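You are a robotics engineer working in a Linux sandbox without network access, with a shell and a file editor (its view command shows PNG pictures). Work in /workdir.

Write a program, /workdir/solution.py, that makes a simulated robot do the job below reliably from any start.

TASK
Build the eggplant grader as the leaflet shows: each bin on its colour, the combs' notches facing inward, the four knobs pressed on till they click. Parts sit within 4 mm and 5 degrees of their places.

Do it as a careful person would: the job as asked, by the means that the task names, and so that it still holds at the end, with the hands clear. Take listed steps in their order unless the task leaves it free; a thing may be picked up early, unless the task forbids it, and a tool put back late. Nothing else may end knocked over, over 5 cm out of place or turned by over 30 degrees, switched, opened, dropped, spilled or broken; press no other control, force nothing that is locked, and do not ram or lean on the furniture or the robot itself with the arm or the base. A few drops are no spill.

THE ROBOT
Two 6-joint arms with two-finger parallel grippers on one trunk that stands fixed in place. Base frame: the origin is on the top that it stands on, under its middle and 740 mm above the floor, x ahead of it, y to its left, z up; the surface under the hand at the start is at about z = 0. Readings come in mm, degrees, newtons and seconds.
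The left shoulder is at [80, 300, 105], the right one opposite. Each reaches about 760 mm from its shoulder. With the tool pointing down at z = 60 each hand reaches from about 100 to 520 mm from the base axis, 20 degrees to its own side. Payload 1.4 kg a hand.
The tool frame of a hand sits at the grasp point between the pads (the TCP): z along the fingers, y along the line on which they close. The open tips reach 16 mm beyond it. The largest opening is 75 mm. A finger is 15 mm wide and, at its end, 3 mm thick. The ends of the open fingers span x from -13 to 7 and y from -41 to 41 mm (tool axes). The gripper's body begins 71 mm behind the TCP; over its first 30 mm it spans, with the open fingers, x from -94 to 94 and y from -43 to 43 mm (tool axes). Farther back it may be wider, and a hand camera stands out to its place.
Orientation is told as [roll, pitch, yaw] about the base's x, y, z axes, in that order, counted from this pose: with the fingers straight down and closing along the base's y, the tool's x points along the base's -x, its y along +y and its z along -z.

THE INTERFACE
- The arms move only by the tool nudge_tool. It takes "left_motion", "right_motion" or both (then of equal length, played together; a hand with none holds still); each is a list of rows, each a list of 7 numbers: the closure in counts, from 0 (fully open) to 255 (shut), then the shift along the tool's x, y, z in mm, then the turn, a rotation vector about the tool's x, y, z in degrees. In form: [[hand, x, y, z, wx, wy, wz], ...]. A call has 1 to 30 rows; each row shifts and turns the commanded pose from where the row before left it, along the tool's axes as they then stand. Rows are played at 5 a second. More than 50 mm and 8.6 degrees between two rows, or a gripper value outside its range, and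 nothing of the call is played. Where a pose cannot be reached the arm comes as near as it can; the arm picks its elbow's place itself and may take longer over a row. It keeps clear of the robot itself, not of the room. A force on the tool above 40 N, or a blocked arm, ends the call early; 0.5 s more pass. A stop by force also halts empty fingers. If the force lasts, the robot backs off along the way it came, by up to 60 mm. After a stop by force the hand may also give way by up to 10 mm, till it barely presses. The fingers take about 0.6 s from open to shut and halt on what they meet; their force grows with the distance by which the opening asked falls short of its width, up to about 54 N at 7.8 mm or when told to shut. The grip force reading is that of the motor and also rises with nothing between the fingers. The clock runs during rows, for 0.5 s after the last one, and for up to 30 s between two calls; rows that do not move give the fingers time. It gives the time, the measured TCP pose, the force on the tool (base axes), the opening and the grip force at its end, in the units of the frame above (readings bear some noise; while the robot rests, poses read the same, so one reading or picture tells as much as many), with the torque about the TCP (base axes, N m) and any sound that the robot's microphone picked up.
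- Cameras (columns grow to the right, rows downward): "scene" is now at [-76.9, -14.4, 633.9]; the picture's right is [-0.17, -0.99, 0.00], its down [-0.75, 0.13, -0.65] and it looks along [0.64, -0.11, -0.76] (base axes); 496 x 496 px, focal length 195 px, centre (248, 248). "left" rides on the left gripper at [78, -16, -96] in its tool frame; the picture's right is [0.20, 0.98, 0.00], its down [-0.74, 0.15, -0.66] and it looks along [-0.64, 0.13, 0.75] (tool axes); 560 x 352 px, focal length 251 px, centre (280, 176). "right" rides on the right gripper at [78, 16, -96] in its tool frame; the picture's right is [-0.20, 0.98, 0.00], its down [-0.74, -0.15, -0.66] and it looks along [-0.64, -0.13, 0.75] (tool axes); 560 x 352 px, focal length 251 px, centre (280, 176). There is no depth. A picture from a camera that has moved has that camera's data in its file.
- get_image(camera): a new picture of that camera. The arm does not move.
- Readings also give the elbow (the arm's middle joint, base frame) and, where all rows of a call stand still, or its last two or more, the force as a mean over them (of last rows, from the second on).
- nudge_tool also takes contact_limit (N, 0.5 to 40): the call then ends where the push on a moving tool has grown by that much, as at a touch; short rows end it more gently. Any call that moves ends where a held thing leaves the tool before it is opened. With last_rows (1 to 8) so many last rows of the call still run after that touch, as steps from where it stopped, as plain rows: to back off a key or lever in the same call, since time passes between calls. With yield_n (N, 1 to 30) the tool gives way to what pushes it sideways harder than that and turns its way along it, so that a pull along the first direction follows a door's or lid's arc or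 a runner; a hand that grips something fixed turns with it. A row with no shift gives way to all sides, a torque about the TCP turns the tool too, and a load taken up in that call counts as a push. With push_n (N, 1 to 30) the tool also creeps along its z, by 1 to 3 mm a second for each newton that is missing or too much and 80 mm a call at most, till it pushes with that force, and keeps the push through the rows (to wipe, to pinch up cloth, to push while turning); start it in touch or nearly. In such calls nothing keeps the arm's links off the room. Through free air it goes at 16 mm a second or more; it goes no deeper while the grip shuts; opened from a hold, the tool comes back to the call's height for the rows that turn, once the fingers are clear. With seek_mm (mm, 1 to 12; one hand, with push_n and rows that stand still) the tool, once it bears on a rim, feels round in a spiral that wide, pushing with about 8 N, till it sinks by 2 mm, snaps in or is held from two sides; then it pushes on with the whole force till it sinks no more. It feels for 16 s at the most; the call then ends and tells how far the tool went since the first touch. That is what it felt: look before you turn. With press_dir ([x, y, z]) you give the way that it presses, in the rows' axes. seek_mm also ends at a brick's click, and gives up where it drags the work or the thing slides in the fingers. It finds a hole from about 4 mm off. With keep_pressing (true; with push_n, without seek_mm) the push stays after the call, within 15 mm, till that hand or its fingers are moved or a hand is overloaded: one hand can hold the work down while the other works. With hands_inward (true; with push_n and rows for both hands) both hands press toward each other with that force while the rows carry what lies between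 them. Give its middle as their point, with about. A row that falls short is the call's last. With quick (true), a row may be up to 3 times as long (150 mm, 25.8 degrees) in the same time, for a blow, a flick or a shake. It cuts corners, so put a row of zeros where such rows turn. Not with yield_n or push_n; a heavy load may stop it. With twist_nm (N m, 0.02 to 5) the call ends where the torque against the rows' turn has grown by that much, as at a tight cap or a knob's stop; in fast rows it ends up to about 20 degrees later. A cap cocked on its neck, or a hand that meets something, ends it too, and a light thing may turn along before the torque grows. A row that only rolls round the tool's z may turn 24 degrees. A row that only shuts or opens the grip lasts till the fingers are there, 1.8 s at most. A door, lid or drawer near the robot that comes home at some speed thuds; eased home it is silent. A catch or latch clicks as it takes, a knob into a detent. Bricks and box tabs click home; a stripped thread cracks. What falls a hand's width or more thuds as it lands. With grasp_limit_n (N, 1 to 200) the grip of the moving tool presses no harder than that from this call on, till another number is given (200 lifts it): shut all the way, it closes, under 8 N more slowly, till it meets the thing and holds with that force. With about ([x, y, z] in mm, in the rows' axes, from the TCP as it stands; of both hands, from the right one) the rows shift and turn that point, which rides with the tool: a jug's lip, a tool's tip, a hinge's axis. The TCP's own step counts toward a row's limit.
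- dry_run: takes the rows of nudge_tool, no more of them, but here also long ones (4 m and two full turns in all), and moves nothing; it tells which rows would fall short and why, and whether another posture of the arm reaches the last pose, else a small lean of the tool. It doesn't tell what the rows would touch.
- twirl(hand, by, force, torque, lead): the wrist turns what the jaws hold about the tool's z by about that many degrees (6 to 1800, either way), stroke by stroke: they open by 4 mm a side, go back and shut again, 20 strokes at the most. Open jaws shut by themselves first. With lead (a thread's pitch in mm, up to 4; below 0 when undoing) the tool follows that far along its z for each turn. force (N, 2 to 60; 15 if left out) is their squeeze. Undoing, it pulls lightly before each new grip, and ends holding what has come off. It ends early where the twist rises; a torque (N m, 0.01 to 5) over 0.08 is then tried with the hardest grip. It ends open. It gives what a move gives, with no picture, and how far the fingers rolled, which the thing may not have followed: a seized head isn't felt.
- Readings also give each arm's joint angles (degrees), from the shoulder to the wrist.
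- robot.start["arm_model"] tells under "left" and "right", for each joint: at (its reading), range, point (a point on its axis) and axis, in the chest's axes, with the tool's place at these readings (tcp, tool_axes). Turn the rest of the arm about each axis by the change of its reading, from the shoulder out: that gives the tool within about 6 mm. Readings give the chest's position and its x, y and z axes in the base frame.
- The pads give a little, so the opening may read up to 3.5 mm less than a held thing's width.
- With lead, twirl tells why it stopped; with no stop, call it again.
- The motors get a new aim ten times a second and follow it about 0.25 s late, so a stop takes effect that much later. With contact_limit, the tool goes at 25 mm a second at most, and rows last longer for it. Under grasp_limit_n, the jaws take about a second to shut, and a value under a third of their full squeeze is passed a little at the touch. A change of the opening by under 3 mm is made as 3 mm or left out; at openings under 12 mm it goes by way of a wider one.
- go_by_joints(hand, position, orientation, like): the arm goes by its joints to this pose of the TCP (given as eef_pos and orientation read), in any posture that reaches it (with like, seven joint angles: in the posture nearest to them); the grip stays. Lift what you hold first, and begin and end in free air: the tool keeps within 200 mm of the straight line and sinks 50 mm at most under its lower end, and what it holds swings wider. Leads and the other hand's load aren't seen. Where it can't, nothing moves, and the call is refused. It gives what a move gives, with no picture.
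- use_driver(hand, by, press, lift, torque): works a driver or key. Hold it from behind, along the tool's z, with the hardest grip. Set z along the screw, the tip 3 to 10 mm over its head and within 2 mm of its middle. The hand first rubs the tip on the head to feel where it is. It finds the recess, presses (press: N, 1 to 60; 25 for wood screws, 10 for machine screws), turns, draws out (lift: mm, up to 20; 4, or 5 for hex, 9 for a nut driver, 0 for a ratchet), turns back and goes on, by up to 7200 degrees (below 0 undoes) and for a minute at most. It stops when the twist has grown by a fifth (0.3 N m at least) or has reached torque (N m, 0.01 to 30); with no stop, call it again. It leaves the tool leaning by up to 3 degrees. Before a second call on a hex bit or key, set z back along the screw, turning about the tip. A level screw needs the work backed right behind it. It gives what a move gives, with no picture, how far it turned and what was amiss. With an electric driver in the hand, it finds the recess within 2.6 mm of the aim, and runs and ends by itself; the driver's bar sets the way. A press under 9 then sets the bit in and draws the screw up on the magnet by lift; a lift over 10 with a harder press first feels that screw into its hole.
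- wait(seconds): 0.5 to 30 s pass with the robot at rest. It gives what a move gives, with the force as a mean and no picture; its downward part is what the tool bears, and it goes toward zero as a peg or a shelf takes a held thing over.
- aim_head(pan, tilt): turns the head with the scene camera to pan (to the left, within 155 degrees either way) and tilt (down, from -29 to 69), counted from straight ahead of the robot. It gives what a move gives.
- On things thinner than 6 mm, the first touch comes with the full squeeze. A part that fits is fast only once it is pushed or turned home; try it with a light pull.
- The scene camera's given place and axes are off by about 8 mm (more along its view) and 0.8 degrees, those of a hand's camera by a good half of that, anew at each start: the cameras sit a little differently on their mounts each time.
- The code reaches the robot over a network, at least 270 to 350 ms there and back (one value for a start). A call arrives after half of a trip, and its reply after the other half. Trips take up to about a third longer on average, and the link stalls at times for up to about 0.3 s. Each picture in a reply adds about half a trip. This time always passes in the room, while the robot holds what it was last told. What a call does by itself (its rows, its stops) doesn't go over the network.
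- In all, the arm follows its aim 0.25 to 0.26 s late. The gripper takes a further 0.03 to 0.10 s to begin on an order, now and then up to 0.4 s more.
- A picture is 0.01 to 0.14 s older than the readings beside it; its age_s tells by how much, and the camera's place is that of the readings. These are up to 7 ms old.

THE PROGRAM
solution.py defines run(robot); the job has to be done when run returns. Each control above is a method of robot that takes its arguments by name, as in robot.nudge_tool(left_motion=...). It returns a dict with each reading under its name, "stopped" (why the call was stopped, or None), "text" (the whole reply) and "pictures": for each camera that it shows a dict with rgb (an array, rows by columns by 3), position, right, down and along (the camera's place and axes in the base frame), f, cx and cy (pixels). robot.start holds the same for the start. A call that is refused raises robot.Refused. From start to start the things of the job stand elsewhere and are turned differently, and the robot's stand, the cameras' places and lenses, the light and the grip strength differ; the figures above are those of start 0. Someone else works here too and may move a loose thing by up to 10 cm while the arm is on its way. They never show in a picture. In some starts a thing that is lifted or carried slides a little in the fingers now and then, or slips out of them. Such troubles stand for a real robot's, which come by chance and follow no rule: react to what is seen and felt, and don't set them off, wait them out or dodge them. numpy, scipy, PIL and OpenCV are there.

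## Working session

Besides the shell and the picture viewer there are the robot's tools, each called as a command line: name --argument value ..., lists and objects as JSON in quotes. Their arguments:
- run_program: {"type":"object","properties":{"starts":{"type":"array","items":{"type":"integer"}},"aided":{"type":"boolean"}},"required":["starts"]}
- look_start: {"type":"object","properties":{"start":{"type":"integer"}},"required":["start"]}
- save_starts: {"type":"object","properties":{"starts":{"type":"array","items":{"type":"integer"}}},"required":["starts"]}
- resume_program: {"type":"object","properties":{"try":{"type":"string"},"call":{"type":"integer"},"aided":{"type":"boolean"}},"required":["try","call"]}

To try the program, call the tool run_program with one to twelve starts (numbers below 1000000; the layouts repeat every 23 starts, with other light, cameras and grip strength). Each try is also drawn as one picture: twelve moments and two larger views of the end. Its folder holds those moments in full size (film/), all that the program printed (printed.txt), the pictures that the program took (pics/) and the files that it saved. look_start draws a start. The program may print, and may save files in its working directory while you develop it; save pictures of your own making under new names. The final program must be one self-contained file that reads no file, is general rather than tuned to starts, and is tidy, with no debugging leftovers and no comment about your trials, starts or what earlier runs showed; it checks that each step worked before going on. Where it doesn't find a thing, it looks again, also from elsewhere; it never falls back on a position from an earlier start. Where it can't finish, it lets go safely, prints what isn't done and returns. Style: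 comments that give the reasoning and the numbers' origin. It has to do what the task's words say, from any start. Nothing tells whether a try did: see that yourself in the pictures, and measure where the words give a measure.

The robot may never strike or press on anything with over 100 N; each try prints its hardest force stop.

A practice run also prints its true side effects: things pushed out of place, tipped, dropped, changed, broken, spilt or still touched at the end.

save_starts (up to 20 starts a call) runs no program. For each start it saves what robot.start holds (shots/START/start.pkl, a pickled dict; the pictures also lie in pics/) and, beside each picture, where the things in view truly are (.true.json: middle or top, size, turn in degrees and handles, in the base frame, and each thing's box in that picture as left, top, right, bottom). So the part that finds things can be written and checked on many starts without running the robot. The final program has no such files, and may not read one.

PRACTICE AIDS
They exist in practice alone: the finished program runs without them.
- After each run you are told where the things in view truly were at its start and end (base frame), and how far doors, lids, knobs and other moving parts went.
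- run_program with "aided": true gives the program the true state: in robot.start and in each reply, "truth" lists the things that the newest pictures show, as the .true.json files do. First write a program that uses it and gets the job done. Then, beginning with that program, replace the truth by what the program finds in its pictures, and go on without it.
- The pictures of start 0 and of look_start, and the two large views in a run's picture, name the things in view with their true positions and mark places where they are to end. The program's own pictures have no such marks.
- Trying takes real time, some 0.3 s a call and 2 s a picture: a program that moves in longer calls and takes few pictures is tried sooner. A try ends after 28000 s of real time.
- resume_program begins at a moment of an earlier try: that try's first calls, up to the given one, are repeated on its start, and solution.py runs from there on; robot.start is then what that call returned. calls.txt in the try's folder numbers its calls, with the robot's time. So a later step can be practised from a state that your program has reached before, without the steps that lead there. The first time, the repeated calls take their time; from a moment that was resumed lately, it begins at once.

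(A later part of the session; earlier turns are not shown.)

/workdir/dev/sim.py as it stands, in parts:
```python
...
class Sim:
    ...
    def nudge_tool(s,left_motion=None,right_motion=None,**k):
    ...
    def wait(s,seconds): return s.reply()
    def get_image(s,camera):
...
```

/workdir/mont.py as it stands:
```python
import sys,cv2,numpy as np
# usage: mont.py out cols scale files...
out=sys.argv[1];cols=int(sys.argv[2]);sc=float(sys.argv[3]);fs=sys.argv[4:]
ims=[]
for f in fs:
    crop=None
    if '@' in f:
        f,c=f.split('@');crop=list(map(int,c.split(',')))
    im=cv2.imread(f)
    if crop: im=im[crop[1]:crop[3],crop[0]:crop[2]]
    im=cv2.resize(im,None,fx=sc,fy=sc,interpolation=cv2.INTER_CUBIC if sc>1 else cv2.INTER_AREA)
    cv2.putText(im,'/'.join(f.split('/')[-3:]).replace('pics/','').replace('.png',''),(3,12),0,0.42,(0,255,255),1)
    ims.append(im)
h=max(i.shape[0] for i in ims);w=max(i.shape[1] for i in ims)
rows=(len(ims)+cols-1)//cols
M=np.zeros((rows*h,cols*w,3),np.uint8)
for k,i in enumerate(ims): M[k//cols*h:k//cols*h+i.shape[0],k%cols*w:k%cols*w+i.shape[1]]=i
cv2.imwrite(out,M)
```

run_program --starts '[172,173,174,175,176,177,178,179,180,181,182,183]'

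```text
start 172: the program ran to its end; ended at 1476 s after 712 calls; force stops 0; side effects: none; picture: runs/057_start172/film.png
truly, at the start (base frame, mm): grader base middle [320.0, -112.0, 16.0], turned -156.0 degrees; size bin middle [291.0, -403.0, 20.0], turned -92.0 degrees; size bin middle [300.0, -327.0, 20.0], turned -90.0 degrees; size bin middle [249.0, -570.0, 20.0], turned -19.0 degrees; size bin middle [574.0, -487.0, 20.0], turned -84.0 degrees; tall comb middle [316.0, 163.0, 72.0], turned -98.0 degrees; keeper bar middle [225.0, 248.0, 7.0], turned -85.0 degrees; short comb middle [309.0, 109.0, 60.0], turned -98.0 degrees; keeper bar middle [323.0, 329.0, 7.0], turned -93.0 degrees; grading rod middle [542.0, 248.0, 18.0], turned 175.0 degrees; grading rod middle [573.0, 246.0, 18.0], turned 175.0 degrees; grading rod middle [604.0, 243.0, 18.0], turned 175.0 degrees; grading rod middle [635.0, 240.0, 18.0], turned 175.0 degrees; push knob middle [420.0, -504.0, 9.0], turned 105.0 degrees; push knob middle [463.0, -365.0, 9.0], turned -94.0 degrees; push knob middle [424.0, -328.0, 9.0], turned -162.0 degrees
truly, at the end (base frame, mm): grader base middle [320.0, -112.0, 16.0], turned -156.0 degrees; size bin middle [405.0, -75.0, 32.0], turned -156.0 degrees; size bin middle [349.0, -100.0, 32.0], turned -156.0 degrees; size bin middle [293.0, -126.0, 32.0], turned -156.0 degrees; size bin middle [237.0, -150.0, 32.0], turned 24.0 degrees; tall comb middle [447.0, -54.0, 76.0], turned -156.0 degrees; keeper bar middle [193.0, -169.0, 99.0], turned -156.0 degrees; short comb middle [193.0, -169.0, 64.0], turned -156.0 degrees; keeper bar middle [446.0, -55.0, 124.0], turned -156.0 degrees; grading rod middle [343.0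, -168.0, 97.0], turned -54.0 degrees; grading rod middle [326.0, -130.0, 97.0], turned -33.0 degrees; grading rod middle [292.0, -56.0, 97.0], turned -67.0 degrees; grading rod middle [311.0, -94.0, 97.0], turned -63.0 degrees; push knob middle [408.0, 31.0, 141.0], turned 160.0 degrees; push knob middle [154.0, -83.0, 116.0], turned -8.0 degrees; push knob middle [232.0, -255.0, 116.0], turned -106.0 degrees
the grader is built

start 173: the program ran to its end; ended at 3791 s after 1112 calls; force stops 0; side effects: none; picture: runs/057_start173/film.png
truly, at the start (base frame, mm): grader base middle [306.0, -101.0, 16.0], turned -82.0 degrees; size bin middle [192.0, -431.0, 20.0], turned -107.0 degrees; size bin middle [256.0, -332.0, 20.0], turned -91.0 degrees; size bin middle [220.0, -579.0, 20.0], turned 124.0 degrees; size bin middle [608.0, -486.0, 20.0], turned -86.0 degrees; tall comb middle [330.0, 170.0, 72.0], turned -90.0 degrees; keeper bar middle [341.0, 222.0, 7.0], turned -93.0 degrees; short comb middle [330.0, 116.0, 60.0], turned -90.0 degrees; keeper bar middle [382.0, 354.0, 7.0], turned 111.0 degrees; grading rod middle [545.0, 251.0, 18.0], turned 172.0 degrees; grading rod middle [575.0, 247.0, 18.0], turned 172.0 degrees; grading rod middle [606.0, 243.0, 18.0], turned 172.0 degrees; grading rod middle [637.0, 238.0, 18.0], turned 172.0 degrees; push knob middle [510.0, -352.0, 9.0], turned -145.0 degrees; push knob middle [474.0, -60.0, 9.0], turned -157.0 degrees; push knob middle [497.0, -511.0, 9.0], turned 75.0 degrees
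truly, at the end (base frame, mm): grader base middle [306.0, -101.0, 16.0], turned -82.0 degrees; size bin middle [294.0, -10.0, 32.0], turned -82.0 degrees; size bin middle [302.0, -71.0, 32.0], turned -82.0 degrees; size bin middle [310.0, -131.0, 32.0], turned -82.0 degrees; size bin middle [318.0, -193.0, 32.0], turned 98.0 degrees; tall comb middle [286.0, 36.0, 76.0], turned -82.0 degrees; keeper bar middle [341.0, 222.0, 7.0], turned -93.0 degrees; short comb middle [325.0, -239.0, 64.0], turned -82.0 degrees; keeper bar middle [382.0, 354.0, 7.0], turned 111.0 degrees; grading rod middle [286.0, -105.0, 97.0], turned 16.0 degrees; grading rod middle [245.0, -110.0, 97.0], turned 172.0 degrees; grading rod middle [367.0, -93.0, 97.0], turned 20.0 degrees; grading rod middle [727.0, 226.0, 5.0], turned -7.0 degrees; push knob middle [510.0, -352.0, 9.0], turned -145.0 degrees; push knob middle [474.0, -60.0, 9.0], turned -157.0 degrees; push knob middle [497.0, -511.0, 9.0], turned 75.0 degrees
the blue bin is not in its place
the rod slipped out; trying anew
no way to take the rod to its place; trying anew
no way to take the rod to its place; trying anew
no way to take the rod to its place; trying anew
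no way to take the rod to its place; trying anew
no way to take the rod to its place; trying anew
no way to take the rod to its place; trying anew
no way to take the rod to its place; trying anew
no way to take the rod to its place; trying anew
no way to take the rod to its place; trying anew
no way to take the rod to its place; trying anew
no way to take the rod to its place; trying anew
no way to take the rod to its place; trying anew
no way to take the rod to its place; trying anew
no way to take the rod to its place; trying anew
no way to take the rod to its place; trying anew
no way to take the rod to its place; trying anew
giving up: too many tries have failed
not built in: rod, keeper bar, keeper bar, knob, knob, knob, knob

start 174: the program ran to its end; ended at 1471 s after 726 calls; force stops 0; side effects: none; picture: runs/057_start174/film.png
truly, at the start (base frame, mm): grader base middle [353.0, -108.0, 16.0], turned -84.0 degrees; size bin middle [248.0, -426.0, 20.0], turned -95.0 degrees; size bin middle [303.0, -338.0, 20.0], turned -94.0 degrees; size bin middle [220.0, -579.0, 20.0], turned -149.0 degrees; size bin middle [418.0, -425.0, 20.0], turned -87.0 degrees; tall comb middle [332.0, 170.0, 72.0], turned -81.0 degrees; keeper bar middle [228.0, 260.0, 7.0], turned -84.0 degrees; short comb middle [340.0, 117.0, 60.0], turned -81.0 degrees; keeper bar middle [285.0, 382.0, 7.0], turned 54.0 degrees; grading rod middle [523.0, 262.0, 18.0], turned 176.0 degrees; grading rod middle [554.0, 260.0, 18.0], turned 176.0 degrees; grading rod middle [585.0, 258.0, 18.0], turned 176.0 degrees; grading rod middle [616.0, 256.0, 18.0], turned 176.0 degrees; push knob middle [544.0, -423.0, 9.0], turned -110.0 degrees; push knob middle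 [386.0, -492.0, 9.0], turned 19.0 degrees; push knob middle [474.0, -530.0, 9.0], turned -129.0 degrees
truly, at the end (base frame, mm): grader base middle [353.0, -108.0, 16.0], turned -84.0 degrees; size bin middle [344.0, -18.0, 32.0], turned -85.0 degrees; size bin middle [351.0, -78.0, 32.0], turned -84.0 degrees; size bin middle [357.0, -137.0, 32.0], turned -84.0 degrees; size bin middle [362.0, -199.0, 32.0], turned -85.0 degrees; tall comb middle [340.0, 30.0, 76.0], turned -84.0 degrees; keeper bar middle [367.0, -246.0, 99.0], turned 95.0 degrees; short comb middle [367.0, -247.0, 64.0], turned -85.0 degrees; keeper bar middle [340.0, 30.0, 124.0], turned 96.0 degrees; grading rod middle [333.0, -112.0, 97.0], turned 154.0 degrees; grading rod middle [293.0, -116.0, 97.0], turned 5.0 degrees; grading rod middle [415.0, -104.0, 97.0], turned 42.0 degrees; grading rod middle [375.0, -107.0, 97.0], turned 13.0 degrees; push knob middle [461.0, -238.0, 116.0], turned -136.0 degrees; push knob middle [274.0, -256.0, 116.0], turned 84.0 degrees; push knob middle [246.0, 21.0, 141.0], turned -20.0 degrees
the grader is built

start 175: the program ran to its end; ended at 1621 s after 759 calls; force stops 0; side effects: none; picture: runs/057_start175/film.png
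truly, at the start (base frame, mm): grader base middle [355.0, -102.0, 16.0], turned -90.0 degrees; size bin middle [224.0, -416.0, 20.0], turned -86.0 degrees; size bin middle [290.0, -325.0, 20.0], turned -83.0 degrees; size bin middle [186.0, -545.0, 20.0], turned 49.0 degrees; size bin middle [471.0, -458.0, 20.0], turned -86.0 degrees; tall comb middle [336.0, 156.0, 72.0], turned -90.0 degrees; keeper bar middle [241.0, 224.0, 7.0], turned -85.0 degrees; short comb middle [336.0, 102.0, 60.0], turned -90.0 degrees; keeper bar middle [338.0, 334.0, 7.0], turned 89.0 degrees; grading rod middle [506.0, 224.0, 18.0], turned -177.0 degrees; grading rod middle [537.0, 225.0, 18.0], turned -177.0 degrees; grading rod middle [568.0, 227.0, 18.0], turned -177.0 degrees; grading rod middle [598.0, 228.0, 18.0], turned -177.0 degrees; push knob middle [359.0, -427.0, 9.0], turned -29.0 degrees; push knob middle [419.0, -320.0, 9.0], turned 25.0 degrees; push knob middle [458.0, -382.0, 9.0], turned -70.0 degrees
truly, at the end (base frame, mm): grader base middle [355.0, -102.0, 16.0], turned -90.0 degrees; size bin middle [357.0, -11.0, 32.0], turned -90.0 degrees; size bin middle [356.0, -71.0, 32.0], turned -90.0 degrees; size bin middle [356.0, -131.0, 32.0], turned 90.0 degrees; size bin middle [357.0, -193.0, 32.0], turned -90.0 degrees; tall comb middle [355.0, 37.0, 76.0], turned -90.0 degrees; keeper bar middle [355.0, -241.0, 99.0], turned 91.0 degrees; short comb middle [355.0, -241.0, 64.0], turned -90.0 degrees; keeper bar middle [354.0, 36.0, 124.0], turned 90.0 degrees; grading rod middle [416.0, -103.0, 97.0], turned 36.0 degrees; grading rod middle [334.0, -103.0, 97.0], turned -12.0 degrees; grading rod middle [292.0, -104.0, 97.0], turned 25.0 degrees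; grading rod middle [376.0, -102.0, 97.0], turned 172.0 degrees; push knob middle [261.0, 37.0, 141.0], turned -57.0 degrees; push knob middle [261.0, -242.0, 116.0], turned 40.0 degrees; push knob middle [449.0, -241.0, 116.0], turned -130.0 degrees
the rod slipped out; trying anew
the rod is not in its place
the grader is built

start 176: the program ran to its end; ended at 1769 s after 812 calls; force stops 0; side effects: none; picture: runs/057_start176/film.png
truly, at the start (base frame, mm): grader base middle [392.0, -107.0, 16.0], turned -86.0 degrees; size bin middle [114.0, -478.0, 20.0], turned -38.0 degrees; size bin middle [278.0, -357.0, 20.0], turned -101.0 degrees; size bin middle [283.0, -512.0, 20.0], turned 27.0 degrees; size bin middle [496.0, -523.0, 20.0], turned -157.0 degrees; tall comb middle [222.0, 191.0, 72.0], turned -71.0 degrees; keeper bar middle [242.0, 283.0, 7.0], turned -84.0 degrees; short comb middle [239.0, 140.0, 60.0], turned -71.0 degrees; keeper bar middle [245.0, 409.0, 7.0], turned 112.0 degrees; grading rod middle [523.0, 265.0, 18.0], turned 157.0 degrees; grading rod middle [551.0, 253.0, 18.0], turned 157.0 degrees; grading rod middle [580.0, 241.0, 18.0], turned 157.0 degrees; grading rod middle [608.0, 229.0, 18.0], turned 157.0 degrees; push knob middle [453.0, -348.0, 9.0], turned -156.0 degrees; push knob middle [393.0, -413.0, 9.0], turned -135.0 degrees; push knob middle [626.0, -398.0, 9.0], turned -64.0 degrees
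truly, at the end (base frame, mm): grader base middle [392.0, -107.0, 16.0], turned -86.0 degrees; size bin middle [386.0, -17.0, 32.0], turned 94.0 degrees; size bin middle [390.0, -77.0, 32.0], turned -86.0 degrees; size bin middle [395.0, -137.0, 32.0], turned 94.0 degrees; size bin middle [398.0, -198.0, 32.0], turned -86.0 degrees; tall comb middle [383.0, 32.0, 76.0], turned -86.0 degrees; keeper bar middle [400.0, -246.0, 99.0], turned 93.0 degrees; short comb middle [401.0, -246.0, 64.0], turned -87.0 degrees; keeper bar middle [383.0, 31.0, 124.0], turned 94.0 degrees; grading rod middle [371.0, -110.0, 97.0], turned 12.0 degrees; grading rod middle [331.0, -113.0, 97.0], turned 3.0 degrees; grading rod middle [412.0, -107.0, 97.0], turned 11.0 degrees; grading rod middle [453.0, -104.0, 97.0], turned 15.0 degrees; push knob middle [494.0, -241.0, 116.0], turned 135.0 degrees; push knob middle [289.0, 25.0, 141.0], turned -83.0 degrees; push knob middle [307.0, -251.0, 116.0], turned 1.0 degrees
no way to take the knob to its place; trying anew
no way to take the knob to its place; trying anew
the grader is built

start 177: the program ran to its end; ended at 1633 s after 759 calls; force stops 0; side effects: none; picture: runs/057_start177/film.png
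truly, at the start (base frame, mm): grader base middle [355.0, -102.0, 16.0], turned -90.0 degrees; size bin middle [300.0, -426.0, 20.0], turned -90.0 degrees; size bin middle [262.0, -332.0, 20.0], turned -89.0 degrees; size bin middle [289.0, -558.0, 20.0], turned 149.0 degrees; size bin middle [529.0, -517.0, 20.0], turned -180.0 degrees; tall comb middle [340.0, 162.0, 72.0], turned -86.0 degrees; keeper bar middle [359.0, 224.0, 7.0], turned -93.0 degrees; short comb middle [344.0, 108.0, 60.0], turned -86.0 degrees; keeper bar middle [264.0, 353.0, 7.0], turned -36.0 degrees; grading rod middle [501.0, 226.0, 18.0], turned -179.0 degrees; grading rod middle [532.0, 226.0, 18.0], turned -179.0 degrees; grading rod middle [563.0, 226.0, 18.0], turned -179.0 degrees; grading rod middle [594.0, 227.0, 18.0], turned -179.0 degrees; push knob middle [397.0, -306.0, 9.0], turned -73.0 degrees; push knob middle [562.0, -405.0, 9.0], turned 8.0 degrees; push knob middle [492.0, -292.0, 9.0], turned -38.0 degrees
truly, at the end (base frame, mm): grader base middle [355.0, -102.0, 16.0], turned -90.0 degrees; size bin middle [357.0, -11.0, 32.0], turned -90.0 degrees; size bin middle [355.0, -72.0, 32.0], turned -90.0 degrees; size bin middle [355.0, -132.0, 32.0], turned -90.0 degrees; size bin middle [356.0, -192.0, 32.0], turned -90.0 degrees; tall comb middle [355.0, 37.0, 76.0], turned -90.0 degrees; keeper bar middle [355.0, 37.0, 124.0], turned -90.0 degrees; short comb middle [355.0, -241.0, 64.0], turned -90.0 degrees; keeper bar middle [354.0, -241.0, 99.0], turned -90.0 degrees; grading rod middle [416.0, -104.0, 97.0], turned 36.0 degrees; grading rod middle [293.0, -104.0, 97.0], turned 25.0 degrees; grading rod middle [334.0, -104.0, 97.0], turned 28.0 degrees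; grading rod middle [376.0, -101.0, 98.0], turned 171.0 degrees; push knob middle [261.0, -241.0, 116.0], turned -161.0 degrees; push knob middle [261.0, 37.0, 141.0], turned -22.0 degrees; push knob middle [449.0, 37.0, 141.0], turned -113.0 degrees
the keeper bar slipped out; trying anew
the grader is built

start 178: the program ran to its end; ended at 1525 s after 724 calls; force stops 0; side effects: none; picture: runs/057_start178/film.png
truly, at the start (base frame, mm): grader base middle [354.0, -98.0, 16.0], turned -89.0 degrees; size bin middle [246.0, -459.0, 20.0], turned 93.0 degrees; size bin middle [276.0, -366.0, 20.0], turned -87.0 degrees; size bin middle [308.0, -585.0, 20.0], turned 118.0 degrees; size bin middle [536.0, -448.0, 20.0], turned -92.0 degrees; tall comb middle [265.0, 160.0, 72.0], turned -91.0 degrees; keeper bar middle [316.0, 373.0, 7.0], turned -93.0 degrees; short comb middle [264.0, 106.0, 60.0], turned -91.0 degrees; keeper bar middle [259.0, 319.0, 7.0], turned -86.0 degrees; grading rod middle [543.0, 215.0, 18.0], turned -154.0 degrees; grading rod middle [571.0, 228.0, 18.0], turned -154.0 degrees; grading rod middle [599.0, 242.0, 18.0], turned -154.0 degrees; grading rod middle [627.0, 255.0, 18.0], turned -154.0 degrees; push knob middle [428.0, -414.0, 9.0], turned -121.0 degrees; push knob middle [439.0, -339.0, 9.0], turned -135.0 degrees; push knob middle [481.0, -565.0, 9.0], turned -68.0 degrees
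truly, at the end (base frame, mm): grader base middle [354.0, -98.0, 16.0], turned -89.0 degrees; size bin middle [354.0, -7.0, 32.0], turned 90.0 degrees; size bin middle [355.0, -67.0, 32.0], turned -89.0 degrees; size bin middle [355.0, -128.0, 32.0], turned -89.0 degrees; size bin middle [355.0, -190.0, 32.0], turned -89.0 degrees; tall comb middle [353.0, 41.0, 76.0], turned -89.0 degrees; keeper bar middle [354.0, 41.0, 124.0], turned -90.0 degrees; short comb middle [356.0, -238.0, 64.0], turned -89.0 degrees; keeper bar middle [356.0, -238.0, 99.0], turned 91.0 degrees; grading rod middle [292.0, -101.0, 97.0], turned 26.0 degrees; grading rod middle [334.0, -100.0, 97.0], turned 169.0 degrees; grading rod middle [375.0, -100.0, 97.0], turned 152.0 degrees; grading rod middle [416.0, -96.0, 98.0], turned 154.0 degrees; push knob middle [447.0, 42.0, 141.0], turned -74.0 degrees; push knob middle [259.0, 40.0, 141.0], turned -120.0 degrees; push knob middle [262.0, -239.0, 116.0], turned -22.0 degrees
the rod is not in its place
the grader is built

start 179: the program ran to its end; ended at 1449 s after 675 calls; force stops 0; side effects: none; picture: runs/057_start179/film.png
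truly, at the start (base frame, mm): grader base middle [355.0, -102.0, 16.0], turned -90.0 degrees; size bin middle [270.0, -414.0, 20.0], turned -91.0 degrees; size bin middle [319.0, -311.0, 20.0], turned -90.0 degrees; size bin middle [266.0, -557.0, 20.0], turned 36.0 degrees; size bin middle [473.0, -525.0, 20.0], turned 150.0 degrees; tall comb middle [336.0, 166.0, 72.0], turned -94.0 degrees; keeper bar middle [106.0, 153.0, 7.0], turned -88.0 degrees; short comb middle [332.0, 112.0, 60.0], turned -94.0 degrees; keeper bar middle [256.0, 292.0, 7.0], turned -117.0 degrees; grading rod middle [527.0, 266.0, 18.0], turned 167.0 degrees; grading rod middle [557.0, 259.0, 18.0], turned 167.0 degrees; grading rod middle [587.0, 252.0, 18.0], turned 167.0 degrees; grading rod middle [617.0, 245.0, 18.0], turned 167.0 degrees; push knob middle [132.0, -198.0, 9.0], turned 158.0 degrees; push knob middle [424.0, -377.0, 9.0], turned 35.0 degrees; push knob middle [600.0, -432.0, 9.0], turned 118.0 degrees
truly, at the end (base frame, mm): grader base middle [355.0, -102.0, 16.0], turned -90.0 degrees; size bin middle [356.0, -11.0, 32.0], turned -90.0 degrees; size bin middle [355.0, -71.0, 32.0], turned -90.0 degrees; size bin middle [356.0, -132.0, 32.0], turned 90.0 degrees; size bin middle [354.0, -192.0, 32.0], turned -90.0 degrees; tall comb middle [355.0, 37.0, 76.0], turned -90.0 degrees; keeper bar middle [356.0, -241.0, 99.0], turned -90.0 degrees; short comb middle [356.0, -241.0, 64.0], turned -90.0 degrees; keeper bar middle [356.0, 37.0, 124.0], turned -90.0 degrees; grading rod middle [417.0, -104.0, 97.0], turned 12.0 degrees; grading rod middle [334.0, -104.0, 97.0], turned 3.0 degrees; grading rod middle [377.0, -103.0, 97.0], turned 12.0 degrees;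 grading rod middle [295.0, -104.0, 97.0], turned -1.0 degrees; push knob middle [261.0, 37.0, 141.0], turned 127.0 degrees; push knob middle [449.0, 37.0, 141.0], turned -80.0 degrees; push knob middle [262.0, -241.0, 116.0], turned -11.0 degrees
the grader is built

start 180: the program ran to its end; ended at 1592 s after 717 calls; force stops 0; side effects: none; picture: runs/057_start180/film.png
truly, at the start (base frame, mm): grader base middle [339.0, -81.0, 16.0], turned -90.0 degrees; size bin middle [244.0, -442.0, 20.0], turned -100.0 degrees; size bin middle [372.0, -342.0, 20.0], turned -101.0 degrees; size bin middle [411.0, -582.0, 20.0], turned -131.0 degrees; size bin middle [553.0, -451.0, 20.0], turned 96.0 degrees; tall comb middle [306.0, 183.0, 72.0], turned -92.0 degrees; keeper bar middle [336.0, 241.0, 7.0], turned -85.0 degrees; short comb middle [304.0, 129.0, 60.0], turned -92.0 degrees; keeper bar middle [344.0, 373.0, 7.0], turned 50.0 degrees; grading rod middle [484.0, 271.0, 18.0], turned -175.0 degrees; grading rod middle [514.0, 274.0, 18.0], turned -175.0 degrees; grading rod middle [545.0, 276.0, 18.0], turned -175.0 degrees; grading rod middle [576.0, 279.0, 18.0], turned -175.0 degrees; push knob middle [497.0, -189.0, 9.0], turned -148.0 degrees; push knob middle [382.0, -429.0, 9.0], turned 69.0 degrees; push knob middle [499.0, -85.0, 9.0], turned -51.0 degrees
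truly, at the end (base frame, mm): grader base middle [339.0, -81.0, 16.0], turned -90.0 degrees; size bin middle [340.0, 10.0, 32.0], turned -90.0 degrees; size bin middle [340.0, -50.0, 32.0], turned -90.0 degrees; size bin middle [340.0, -110.0, 32.0], turned -89.0 degrees; size bin middle [341.0, -172.0, 32.0], turned -90.0 degrees; tall comb middle [339.0, 58.0, 76.0], turned -90.0 degrees; keeper bar middle [341.0, -220.0, 99.0], turned 91.0 degrees; short comb middle [341.0, -220.0, 64.0], turned -90.0 degrees; keeper bar middle [338.0, 58.0, 124.0], turned 90.0 degrees; grading rod middle [278.0, -84.0, 97.0], turned 26.0 degrees; grading rod middle [320.0, -81.0, 97.0], turned 168.0 degrees; grading rod middle [360.0, -83.0, 97.0], turned 32.0 degrees; grading rod middle [400.0, -83.0, 97.0], turned 155.0 degrees; push knob middle [245.0, 57.0, 141.0], turned -40.0 degrees; push knob middle [435.0, -220.0, 116.0], turned 83.0 degrees; push knob middle [247.0, -221.0, 116.0], turned -153.0 degrees
the yellow bin slipped out; trying anew
the grader is built

start 181: the program ran to its end; ended at 1998 s after 925 calls; force stops 0; side effects: none; picture: runs/057_start181/film.png
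truly, at the start (base frame, mm): grader base middle [355.0, -102.0, 16.0], turned -90.0 degrees; size bin middle [286.0, -410.0, 20.0], turned -97.0 degrees; size bin middle [362.0, -321.0, 20.0], turned -88.0 degrees; size bin middle [182.0, -565.0, 20.0], turned 68.0 degrees; size bin middle [560.0, -459.0, 20.0], turned 70.0 degrees; tall comb middle [299.0, 182.0, 72.0], turned -84.0 degrees; keeper bar middle [342.0, 247.0, 7.0], turned -87.0 degrees; short comb middle [305.0, 129.0, 60.0], turned -84.0 degrees; keeper bar middle [303.0, 372.0, 7.0], turned 35.0 degrees; grading rod middle [534.0, 276.0, 18.0], turned 157.0 degrees; grading rod middle [562.0, 264.0, 18.0], turned 157.0 degrees; grading rod middle [591.0, 252.0, 18.0], turned 157.0 degrees; grading rod middle [619.0, 239.0, 18.0], turned 157.0 degrees; push knob middle [509.0, -252.0, 9.0], turned 110.0 degrees; push knob middle [446.0, -520.0, 9.0], turned -61.0 degrees; push knob middle [142.0, -204.0, 9.0], turned -145.0 degrees
truly, at the end (base frame, mm): grader base middle [355.0, -102.0, 16.0], turned -90.0 degrees; size bin middle [355.0, -10.0, 32.0], turned -90.0 degrees; size bin middle [355.0, -72.0, 32.0], turned -90.0 degrees; size bin middle [353.0, -134.0, 32.0], turned -90.0 degrees; size bin middle [357.0, -193.0, 32.0], turned 90.0 degrees; tall comb middle [355.0, 37.0, 76.0], turned -90.0 degrees; keeper bar middle [355.0, -241.0, 99.0], turned 90.0 degrees; short comb middle [356.0, -241.0, 64.0], turned -90.0 degrees; keeper bar middle [354.0, 36.0, 124.0], turned -90.0 degrees; grading rod middle [293.0, -104.0, 97.0], turned -1.0 degrees; grading rod middle [376.0, -101.0, 98.0], turned 7.0 degrees; grading rod middle [334.0, -104.0, 97.0], turned 4.0 degrees; grading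 rod middle [416.0, -102.0, 97.0], turned 12.0 degrees; push knob middle [261.0, 37.0, 141.0], turned 35.0 degrees; push knob middle [262.0, -241.0, 116.0], turned -90.0 degrees; push knob middle [449.0, 37.0, 141.0], turned -143.0 degrees
the hand does not get to the keeper bar; trying anew
the hand does not get to the keeper bar; trying anew
the hand does not get to the keeper bar; trying anew
the hand does not get to the keeper bar; trying anew
the hand does not get to the keeper bar; trying anew
the hand does not get to the keeper bar; trying anew
the hand does not get to the keeper bar; trying anew
the hand does not get to the keeper bar; trying anew
the hand does not get to the keeper bar; trying anew
the hand does not get to the keeper bar; trying anew
the hand does not get to the keeper bar; trying anew
the hand does not get to the keeper bar; trying anew
the hand does not get to the knob; trying anew
no free way for the left arm; trying anew
the hand does not get to the knob; trying anew
the hand does not get to the knob; trying anew
the right arm is blocked; trying anew
the right arm is blocked; trying anew
the hand does not get to the knob; trying anew
the grader is built

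start 182: the program ran to its end; ended at 1498 s after 695 calls; force stops 0; side effects: none; picture: runs/057_start182/film.png
truly, at the start (base frame, mm): grader base middle [355.0, -102.0, 16.0], turned -90.0 degrees; size bin middle [269.0, -403.0, 20.0], turned -89.0 degrees; size bin middle [321.0, -318.0, 20.0], turned -91.0 degrees; size bin middle [385.0, -548.0, 20.0], turned 6.0 degrees; size bin middle [542.0, -491.0, 20.0], turned 71.0 degrees; tall comb middle [309.0, 208.0, 72.0], turned -91.0 degrees; keeper bar middle [229.0, 355.0, 7.0], turned -49.0 degrees; short comb middle [308.0, 154.0, 60.0], turned -91.0 degrees; keeper bar middle [387.0, 356.0, 7.0], turned 152.0 degrees; grading rod middle [536.0, 233.0, 18.0], turned -167.0 degrees; grading rod middle [567.0, 240.0, 18.0], turned -167.0 degrees; grading rod middle [597.0, 247.0, 18.0], turned -167.0 degrees; grading rod middle [627.0, 253.0, 18.0], turned -167.0 degrees; push knob middle [202.0, -79.0, 9.0], turned 47.0 degrees; push knob middle [517.0, -76.0, 9.0], turned -169.0 degrees; push knob middle [126.0, -127.0, 9.0], turned 97.0 degrees
truly, at the end (base frame, mm): grader base middle [355.0, -102.0, 16.0], turned -90.0 degrees; size bin middle [355.0, -11.0, 32.0], turned -90.0 degrees; size bin middle [356.0, -72.0, 32.0], turned -90.0 degrees; size bin middle [354.0, -133.0, 32.0], turned 90.0 degrees; size bin middle [353.0, -192.0, 32.0], turned 90.0 degrees; tall comb middle [355.0, 37.0, 76.0], turned -90.0 degrees; keeper bar middle [354.0, -240.0, 99.0], turned 90.0 degrees; short comb middle [355.0, -241.0, 64.0], turned -90.0 degrees; keeper bar middle [355.0, 36.0, 124.0], turned 90.0 degrees; grading rod middle [417.0, -104.0, 97.0], turned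 36.0 degrees; grading rod middle [293.0, -104.0, 97.0], turned 25.0 degrees; grading rod middle [376.0, -102.0, 98.0], turned 32.0 degrees; grading rod middle [335.0, -103.0, 97.0], turned 168.0 degrees; push knob middle [261.0, 37.0, 141.0], turned 31.0 degrees; push knob middle [449.0, -241.0, 116.0], turned -86.0 degrees; push knob middle [261.0, -241.0, 116.0], turned 101.0 degrees
the grader is built

start 183: the program ran to its end; ended at 1659 s after 773 calls; force stops 0; side effects: none; picture: runs/057_start183/film.png
truly, at the start (base frame, mm): grader base middle [328.0, -86.0, 16.0], turned -91.0 degrees; size bin middle [236.0, -415.0, 20.0], turned -78.0 degrees; size bin middle [256.0, -315.0, 20.0], turned -90.0 degrees; size bin middle [258.0, -566.0, 20.0], turned -25.0 degrees; size bin middle [561.0, -488.0, 20.0], turned 157.0 degrees; tall comb middle [322.0, 207.0, 72.0], turned -113.0 degrees; keeper bar middle [348.0, 390.0, 7.0], turned 100.0 degrees; short comb middle [300.0, 157.0, 60.0], turned -113.0 degrees; keeper bar middle [287.0, 309.0, 7.0], turned -102.0 degrees; grading rod middle [521.0, 242.0, 18.0], turned -164.0 degrees; grading rod middle [550.0, 251.0, 18.0], turned -164.0 degrees; grading rod middle [580.0, 259.0, 18.0], turned -164.0 degrees; grading rod middle [610.0, 268.0, 18.0], turned -164.0 degrees; push knob middle [471.0, -296.0, 9.0], turned 131.0 degrees; push knob middle [382.0, -395.0, 9.0], turned 6.0 degrees; push knob middle [377.0, -446.0, 9.0], turned 122.0 degrees
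truly, at the end (base frame, mm): grader base middle [328.0, -86.0, 16.0], turned -91.0 degrees; size bin middle [330.0, 5.0, 32.0], turned -92.0 degrees; size bin middle [330.0, -55.0, 32.0], turned -91.0 degrees; size bin middle [328.0, -115.0, 32.0], turned 89.0 degrees; size bin middle [326.0, -175.0, 32.0], turned -92.0 degrees; tall comb middle [332.0, 54.0, 76.0], turned -91.0 degrees; keeper bar middle [332.0, 53.0, 124.0], turned 89.0 degrees; short comb middle [325.0, -225.0, 64.0], turned -91.0 degrees; keeper bar middle [325.0, -226.0, 99.0], turned 89.0 degrees; grading rod middle [308.0, -87.0, 97.0], turned 27.0 degrees; grading rod middle [350.0, -88.0, 97.0], turned 171.0 degrees; grading rod middle [267.0, -87.0, 97.0], turned 24.0 degrees; grading rod middle [391.0, -90.0, 97.0], turned 154.0 degrees; push knob middle [238.0, 56.0, 141.0], turned 86.0 degrees; push knob middle [231.0, -224.0, 116.0], turned 6.0 degrees; push knob middle [419.0, -228.0, 116.0], turned 107.0 degrees
truly, parts that move: desk fan speed dial turns from 0 (shut) to 120 (open) degrees: 0 at the start, 0 to 0 on the way, 0 at the end
the blue bin is not in its place
the grader is built
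```

```bash
cd /workdir; ls runs/057_start181 runs/057_start181/film | head -40; head -c 1500 runs/057_start181/calls.txt; wc -l runs/057_start181/calls.txt; cat runs/057_start181/printed.txt | head -5; ls runs/057_start181/pics | wc -l
```

```text
runs/057_start181:
calls.txt
film
film.png
pics
printed.txt
solution.py

runs/057_start181/film:
00_0s.png
01_46s.png
02_107s.png
03_193s.png
04_305s.png
05_472s.png
06_662s.png
07_860s.png
08_1062s.png
09_1324s.png
10_1635s.png
11_1998s.png
1 2.2 s go_by_joints
2 6.0 s nudge_tool
3 7.1 s go_by_joints
4 10.9 s nudge_tool
5 15.2 s nudge_tool
6 19.5 s nudge_tool
7 19.8 s get_image
8 31.3 s nudge_tool
9 36.8 s nudge_tool
10 37.1 s get_image
11 41.7 s nudge_tool
12 45.6 s nudge_tool
13 45.9 s get_image
14 49.6 s nudge_tool
15 52.5 s nudge_tool
16 52.8 s get_image
17 55.3 s nudge_tool
18 55.6 s get_image
19 57.7 s nudge_tool
20 58.1 s get_image
21 65.2 s nudge_tool
22 65.6 s get_image
23 72.9 s nudge_tool
24 79.7 s nudge_tool
25 80.8 s nudge_tool
26 81.1 s get_image
27 88.4 s nudge_tool
28 91.9 s nudge_tool
29 92.2 s get_image
30 97.7 s nudge_tool
31 98.0 s get_image
32 100.1 s nudge_tool
33 100.5 s get_image
34 102.3 s nudge_tool
35 102.7 s get_image
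36 106.9 s nudge_tool
37 107.2 s get_image
38 111.8 s nudge_tool
39 112.1 s get_image
40 119.4 s nudge_tool
41 122.5 s nudge_tool
42 122.8 s get_image
43 128.9 s nudge_tool
44 129.2 s get_image
45 134.8 s nudge_tool
46 135.2 s get_image
47 142.7 s nudge_tool
48 145.8 s nudge_tool
49 146.1 s get_image
50 150.9 s nudge_tool
51 151.2 s get_image
52 157.5 s nudge_tool
53 163.2 s nudge_tool
54 163.6 s get_image
55 168.8 s nudge_tool
56 169.2 s get_image
57 182.1 s nudge_tool
58 183.8 s nudge_tool
59 187.6 s nudge_tool
60 187.9 s get_image
61 190.4 s nudge_tool
62 190.7 s get_image
63 192.9 s nudge_tool
64 194.4 s nudge_tool
65 195.8 s nudge_tool
66 197.3 s nudge_tool
67 198.7 s nudge_tool
68 200.4 s nudge_tool
69 202.8 s nudge_tool
70 203.2 s get_image
71 210.0 s nudge_tool
7925 runs/057_start181/calls.txt
the hand does not get to the keeper bar; trying anew
the hand does not get to the keeper bar; trying anew
the hand does not get to the keeper bar; trying anew
the hand does not get to the keeper bar; trying anew
the hand does not get to the keeper bar; trying anew
522
```

View /workdir/runs/057_start173/film.png

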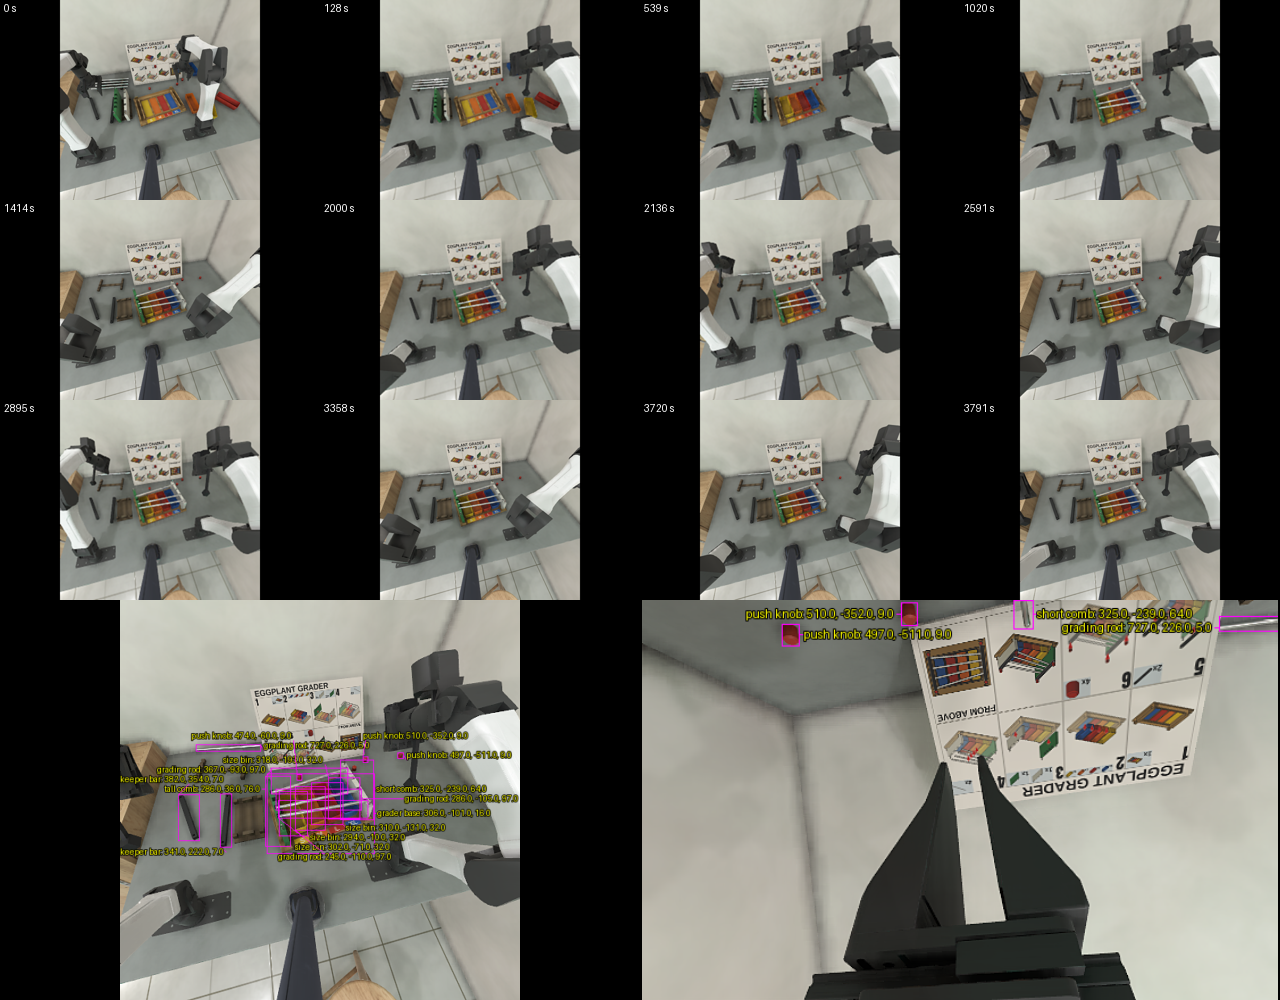

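```bash
cd /workdir && ls runs/057_start181/pics | head -5; python3 - <<'EOF'
import glob,json,re,numpy as np
for run,lo,hi in (('057_start181',0,10000),):
    L=[l.split() for l in open(f'/workdir/runs/{run}/calls.txt')]
    print(len(L), L[-1])
    fs=sorted(glob.glob(f'/workdir/runs/{run}/pics/*.json'))
    print(fs[100], open(fs[100]).read()[:600])
    out=[]
    for f in fs:
        d=json.load(open(f)); n=f.split('/')[-1][:-5]
        p=d.get('position') or d.get('pos')
        out.append('%s(%d,%d,%d)'%(n.replace('_right','R').replace('_left','L').replace('_scene','S'),*p))
    print(' '.join(out[115:]))
EOF
grep -v "nudge_tool$\|get_image$" runs/057_start181/calls.txt | head -40
```

```text
000_left.json
000_left.png
000_right.json
000_right.png
000_scene.json
925 ['925', '1997.4', 's', 'nudge_tool']
/workdir/runs/057_start181/pics/349_left.json {"position": [541.4, 153.4, 142.7], "right": [-0.9527, 0.1447, -0.2675], "down": [-0.1141, 0.6454, 0.7552], "along": [0.2819, 0.75, -0.5984], "f": 251.0, "cx": 280.0, "cy": 176.0, "age_s": 0.119}
400L(326,2,205) 404R(122,-293,306) 406L(328,-2,186) 407R(122,-293,306) 409R(122,-293,306) 411R(122,-293,306) 414R(122,-293,307) 419L(319,11,190) 420R(122,-293,307) 427L(550,119,105) 429L(565,121,96) 436L(575,135,126) 439L(363,9,210) 441R(176,-281,268) 443L(361,3,171) 444R(177,-281,267) 449R(177,-281,267) 451R(177,-281,267) 455R(177,-281,267) 457R(177,-281,267) 460R(177,-281,267) 462R(177,-281,267) 465R(177,-281,267) 471L(351,19,174) 472R(177,-282,267) 478R(178,-293,260) 480R(147,-124,312) 482R(359,-258,310) 486L(229,445,113) 488L(235,436,90) 499L(374,304,113) 501L(371,317,97) 509L(361,318,104) 512L(269,18,241) 514R(260,-258,193) 516L(274,16,237) 517R(260,-258,193) 527R(260,-258,193) 529R(260,-258,193) 532R(260,-258,193) 534R(260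,-258,193) 536R(260,-258,193) 541L(261,14,228) 542R(260,-257,193) 547L(264,222,153) 549L(264,227,128) 559L(203,219,96) 562L(271,360,176) 564L(330,264,264) 566L(169,296,208) 568L(452,435,232) 571L(469,288,243) 574L(306,290,152) 576L(312,285,127) 585L(262,279,114) 587L(272,279,90) 596L(241,276,77) 598L(256,277,59) 608L(331,284,161) 610L(327,280,136) 619L(276,277,127) 621L(282,277,102) 630L(322,280,166) 632L(315,279,143) 642L(255,275,78) 644L(269,277,56) 653L(323,278,168) 655L(314,279,145) 665L(253,275,77) 667L(272,276,59) 676L(294,277,142) 678L(298,277,117) 687L(241,275,79) 689L(255,275,56) 697L(268,280,71) 702L(121,87,103) 704L(119,88,53) 707L(119,87,47) 712L(113,108,71) 717R(185,-134,150) 719R(184,-127,127) 724R(185,-124,135) 727R(271,-228,240) 730L(249,-17,257) 733R(263,-226,230) 734L(249,-17,257) 742L(248,-17,257) 744L(249,-17,257) 748L(248,-17,257) 750L(248,-17,257) 751R(264,-225,212) 752L(248,-17,257) 755L(248,-18,257) 757L(248,-18,257) 762R(264,-225,228) 763L(248,-18,257) 767L(216,-53,353) 770R(253,-225,265) 774R(340,-559,136) 776R(345,-557,114) 781R(353,-553,122) 783R(163,-226,235) 785L(209,-20,141) 787R(162,-225,216) 788L(209,-20,141) 790L(209,-20,140) 792L(209,-20,140) 801R(153,-224,229) 805R(304,-433,123) 807R(308,-434,98) 812R(318,-432,107) 814R(340,-226,210) 818L(488,-54,152) 820R(340,-226,202) 821L(488,-54,152) 827L(488,-54,152) 829L(487,-54,152) 839R(329,-226,213) 844R(534,-270,178) 846R(539,-258,157) 851R(541,-247,169) 855R(287,9,303) 858L(319,129,286) 860R(285,11,284) 861L(319,129,286) 869L(318,128,286) 871L(318,128,286) 873L(318,128,286) 883R(269,8,296) 890L(150,-66,101) 892L(148,-77,83) 898L(221,-92,103) 900L(213,-99,80) 910L(48,-92,103) 937L(118,-58,83) 939L(114,-68,63) 950L(7,-188,125) 952L(17,-191,97) 960L(26,-192,113) 963L(336,47,235) 967R(377,-164,155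) 969L(330,49,226) 970R(377,-163,154) 972R(377,-163,154) 974R(377,-163,154) 985L(319,51,238)
1 2.2 s go_by_joints
3 7.1 s go_by_joints
218 476.2 s go_by_joints
304 664.5 s go_by_joints
318 691.2 s go_by_joints
357 774.6 s go_by_joints
427 900.4 s go_by_joints
447 950.8 s go_by_joints
461 977.7 s go_by_joints
506 1072.3 s go_by_joints
531 1152.0 s go_by_joints
542 1175.6 s go_by_joints
553 1199.3 s go_by_joints
564 1224.3 s go_by_joints
575 1248.4 s go_by_joints
586 1272.2 s go_by_joints
597 1298.0 s go_by_joints
608 1323.5 s go_by_joints
619 1349.5 s go_by_joints
630 1374.1 s go_by_joints
643 1394.2 s go_by_joints
835 1801.1 s go_by_joints
847 1826.1 s go_by_joints
851 1834.6 s go_by_joints
857 1854.6 s go_by_joints
859 1857.0 s go_by_joints
861 1859.1 s go_by_joints
863 1861.2 s go_by_joints
866 1873.5 s go_by_joints
868 1875.8 s go_by_joints
870 1877.9 s go_by_joints
872 1880.0 s go_by_joints
886 1913.2 s go_by_joints
899 1935.6 s go_by_joints
```

```bash
cd /workdir && P=runs/057_start181/pics && python3 mont.py v/a.png 3 0.8 $P/486_left.png $P/488_left.png $P/499_left.png $P/547_left.png $P/549_left.png $P/559_left.png $P/576_left.png $P/587_left.png $P/598_left.png $P/689_left.png $P/697_left.png $P/707_left.png && sed -n 455,560p runs/057_start181/calls.txt | awk '{printf "%s:%s%s ", $1,$2,substr($4,1,2)}'
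```

```text
455:968.9nu 456:970.4nu 457:971.8nu 458:973.5nu 459:975.9nu 460:976.3ge 461:977.7go 462:984.5nu 463:984.9ge 464:991.8nu 465:992.2ge 466:994.7nu 467:995.0ge 468:996.0ge 469:998.2nu 470:999.6nu 471:1001.1nu 472:1002.5nu 473:1004.0nu 474:1005.4nu 475:1006.9nu 476:1008.3nu 477:1008.7ge 478:1011.0nu 479:1011.4ge 480:1013.5nu 481:1014.9nu 482:1015.3ge 483:1017.2nu 484:1017.5ge 485:1019.9nu 486:1020.3ge 487:1023.2nu 488:1024.7nu 489:1026.3nu 490:1028.6nu 491:1028.9ge 492:1029.9ge 493:1032.2nu 494:1044.3nu 495:1045.9nu 496:1050.5nu 497:1050.8ge 498:1053.4nu 499:1053.7ge 500:1056.0nu 501:1057.4nu 502:1058.9nu 503:1060.3nu 504:1061.8nu 505:1064.6nu 506:1072.3go 507:1075.1nu 508:1075.5ge 509:1077.5nu 510:1082.8nu 511:1083.1ge 512:1087.2nu 513:1087.6ge 514:1094.1nu 515:1094.4ge 516:1101.7nu 517:1102.1ge 518:1111.6nu 519:1115.6nu 520:1116.0ge 521:1131.0nu 522:1131.4ge 523:1134.0nu 524:1134.3ge 525:1136.4nu 526:1137.9nu 527:1139.3nu 528:1140.8nu 529:1142.2nu 530:1145.1nu 531:1152.0go 532:1154.6nu 533:1155.0ge 534:1157.3nu 535:1157.7ge 536:1159.6nu 537:1161.0nu 538:1162.5nu 539:1163.9nu 540:1165.4nu 541:1168.2nu 542:1175.6go 543:1178.1nu 544:1178.4ge 545:1180.8nu 546:1181.1ge 547:1183.3nu 548:1184.7nu 549:1186.2nu 550:1187.6nu 551:1189.1nu 552:1191.9nu 553:1199.3go 554:1203.2nu 555:1203.5ge 556:1205.9nu 557:1206.2ge 558:1208.1nu 559:1209.6nu 560:1211.0nu 
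```

View /workdir/v/a.png

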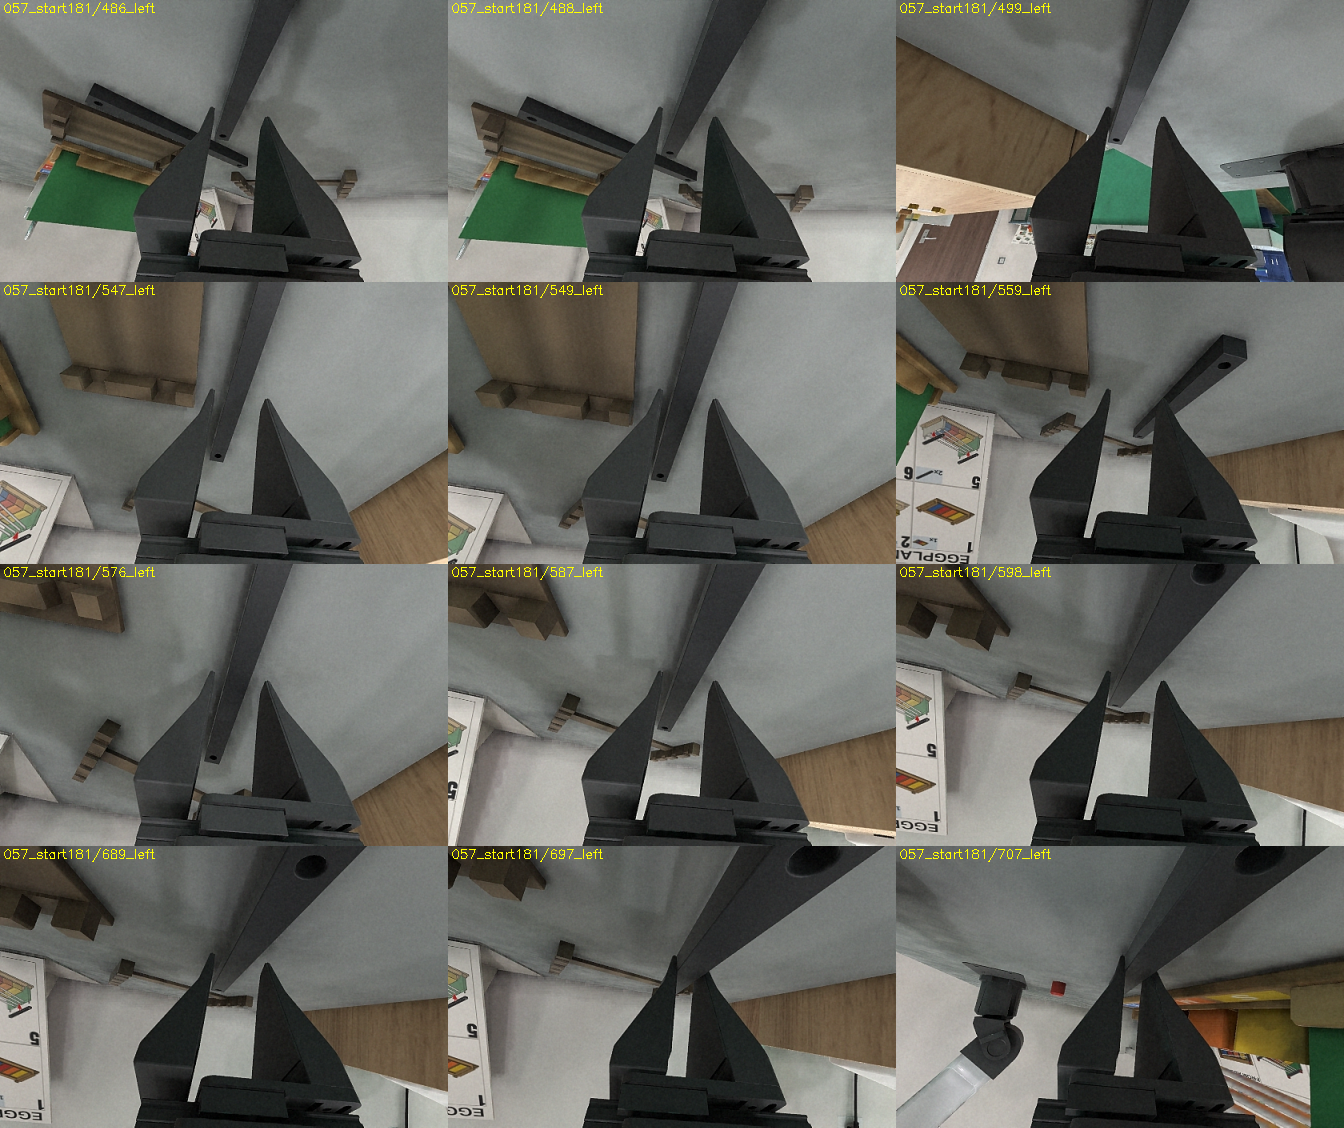

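```bash
cd /workdir && cat > solution.py <<'EOF'
def run(robot):
    s = robot.start
    print(s['text'][:900])
    print({k: v for k, v in s.items() if k.startswith('left')})
    r = robot.wait(seconds=1)
    print({k: v for k, v in r.items() if k.startswith('left')})
    for k in range(5):
        r = robot.nudge_tool(left_motion=[[139, 0, 0, -3, 0, 0, 0]] + [[139, 0, 0, 0, 0, 0, 0]] * 2)
        print(r['left_eef_pos'], r['left_orientation'], r['left_wrist_force'], r['left_ft_torque'], r['stopped'])
        if k == 0: robot.get_image(camera='left')
EOF
```

```text
(no output)
```

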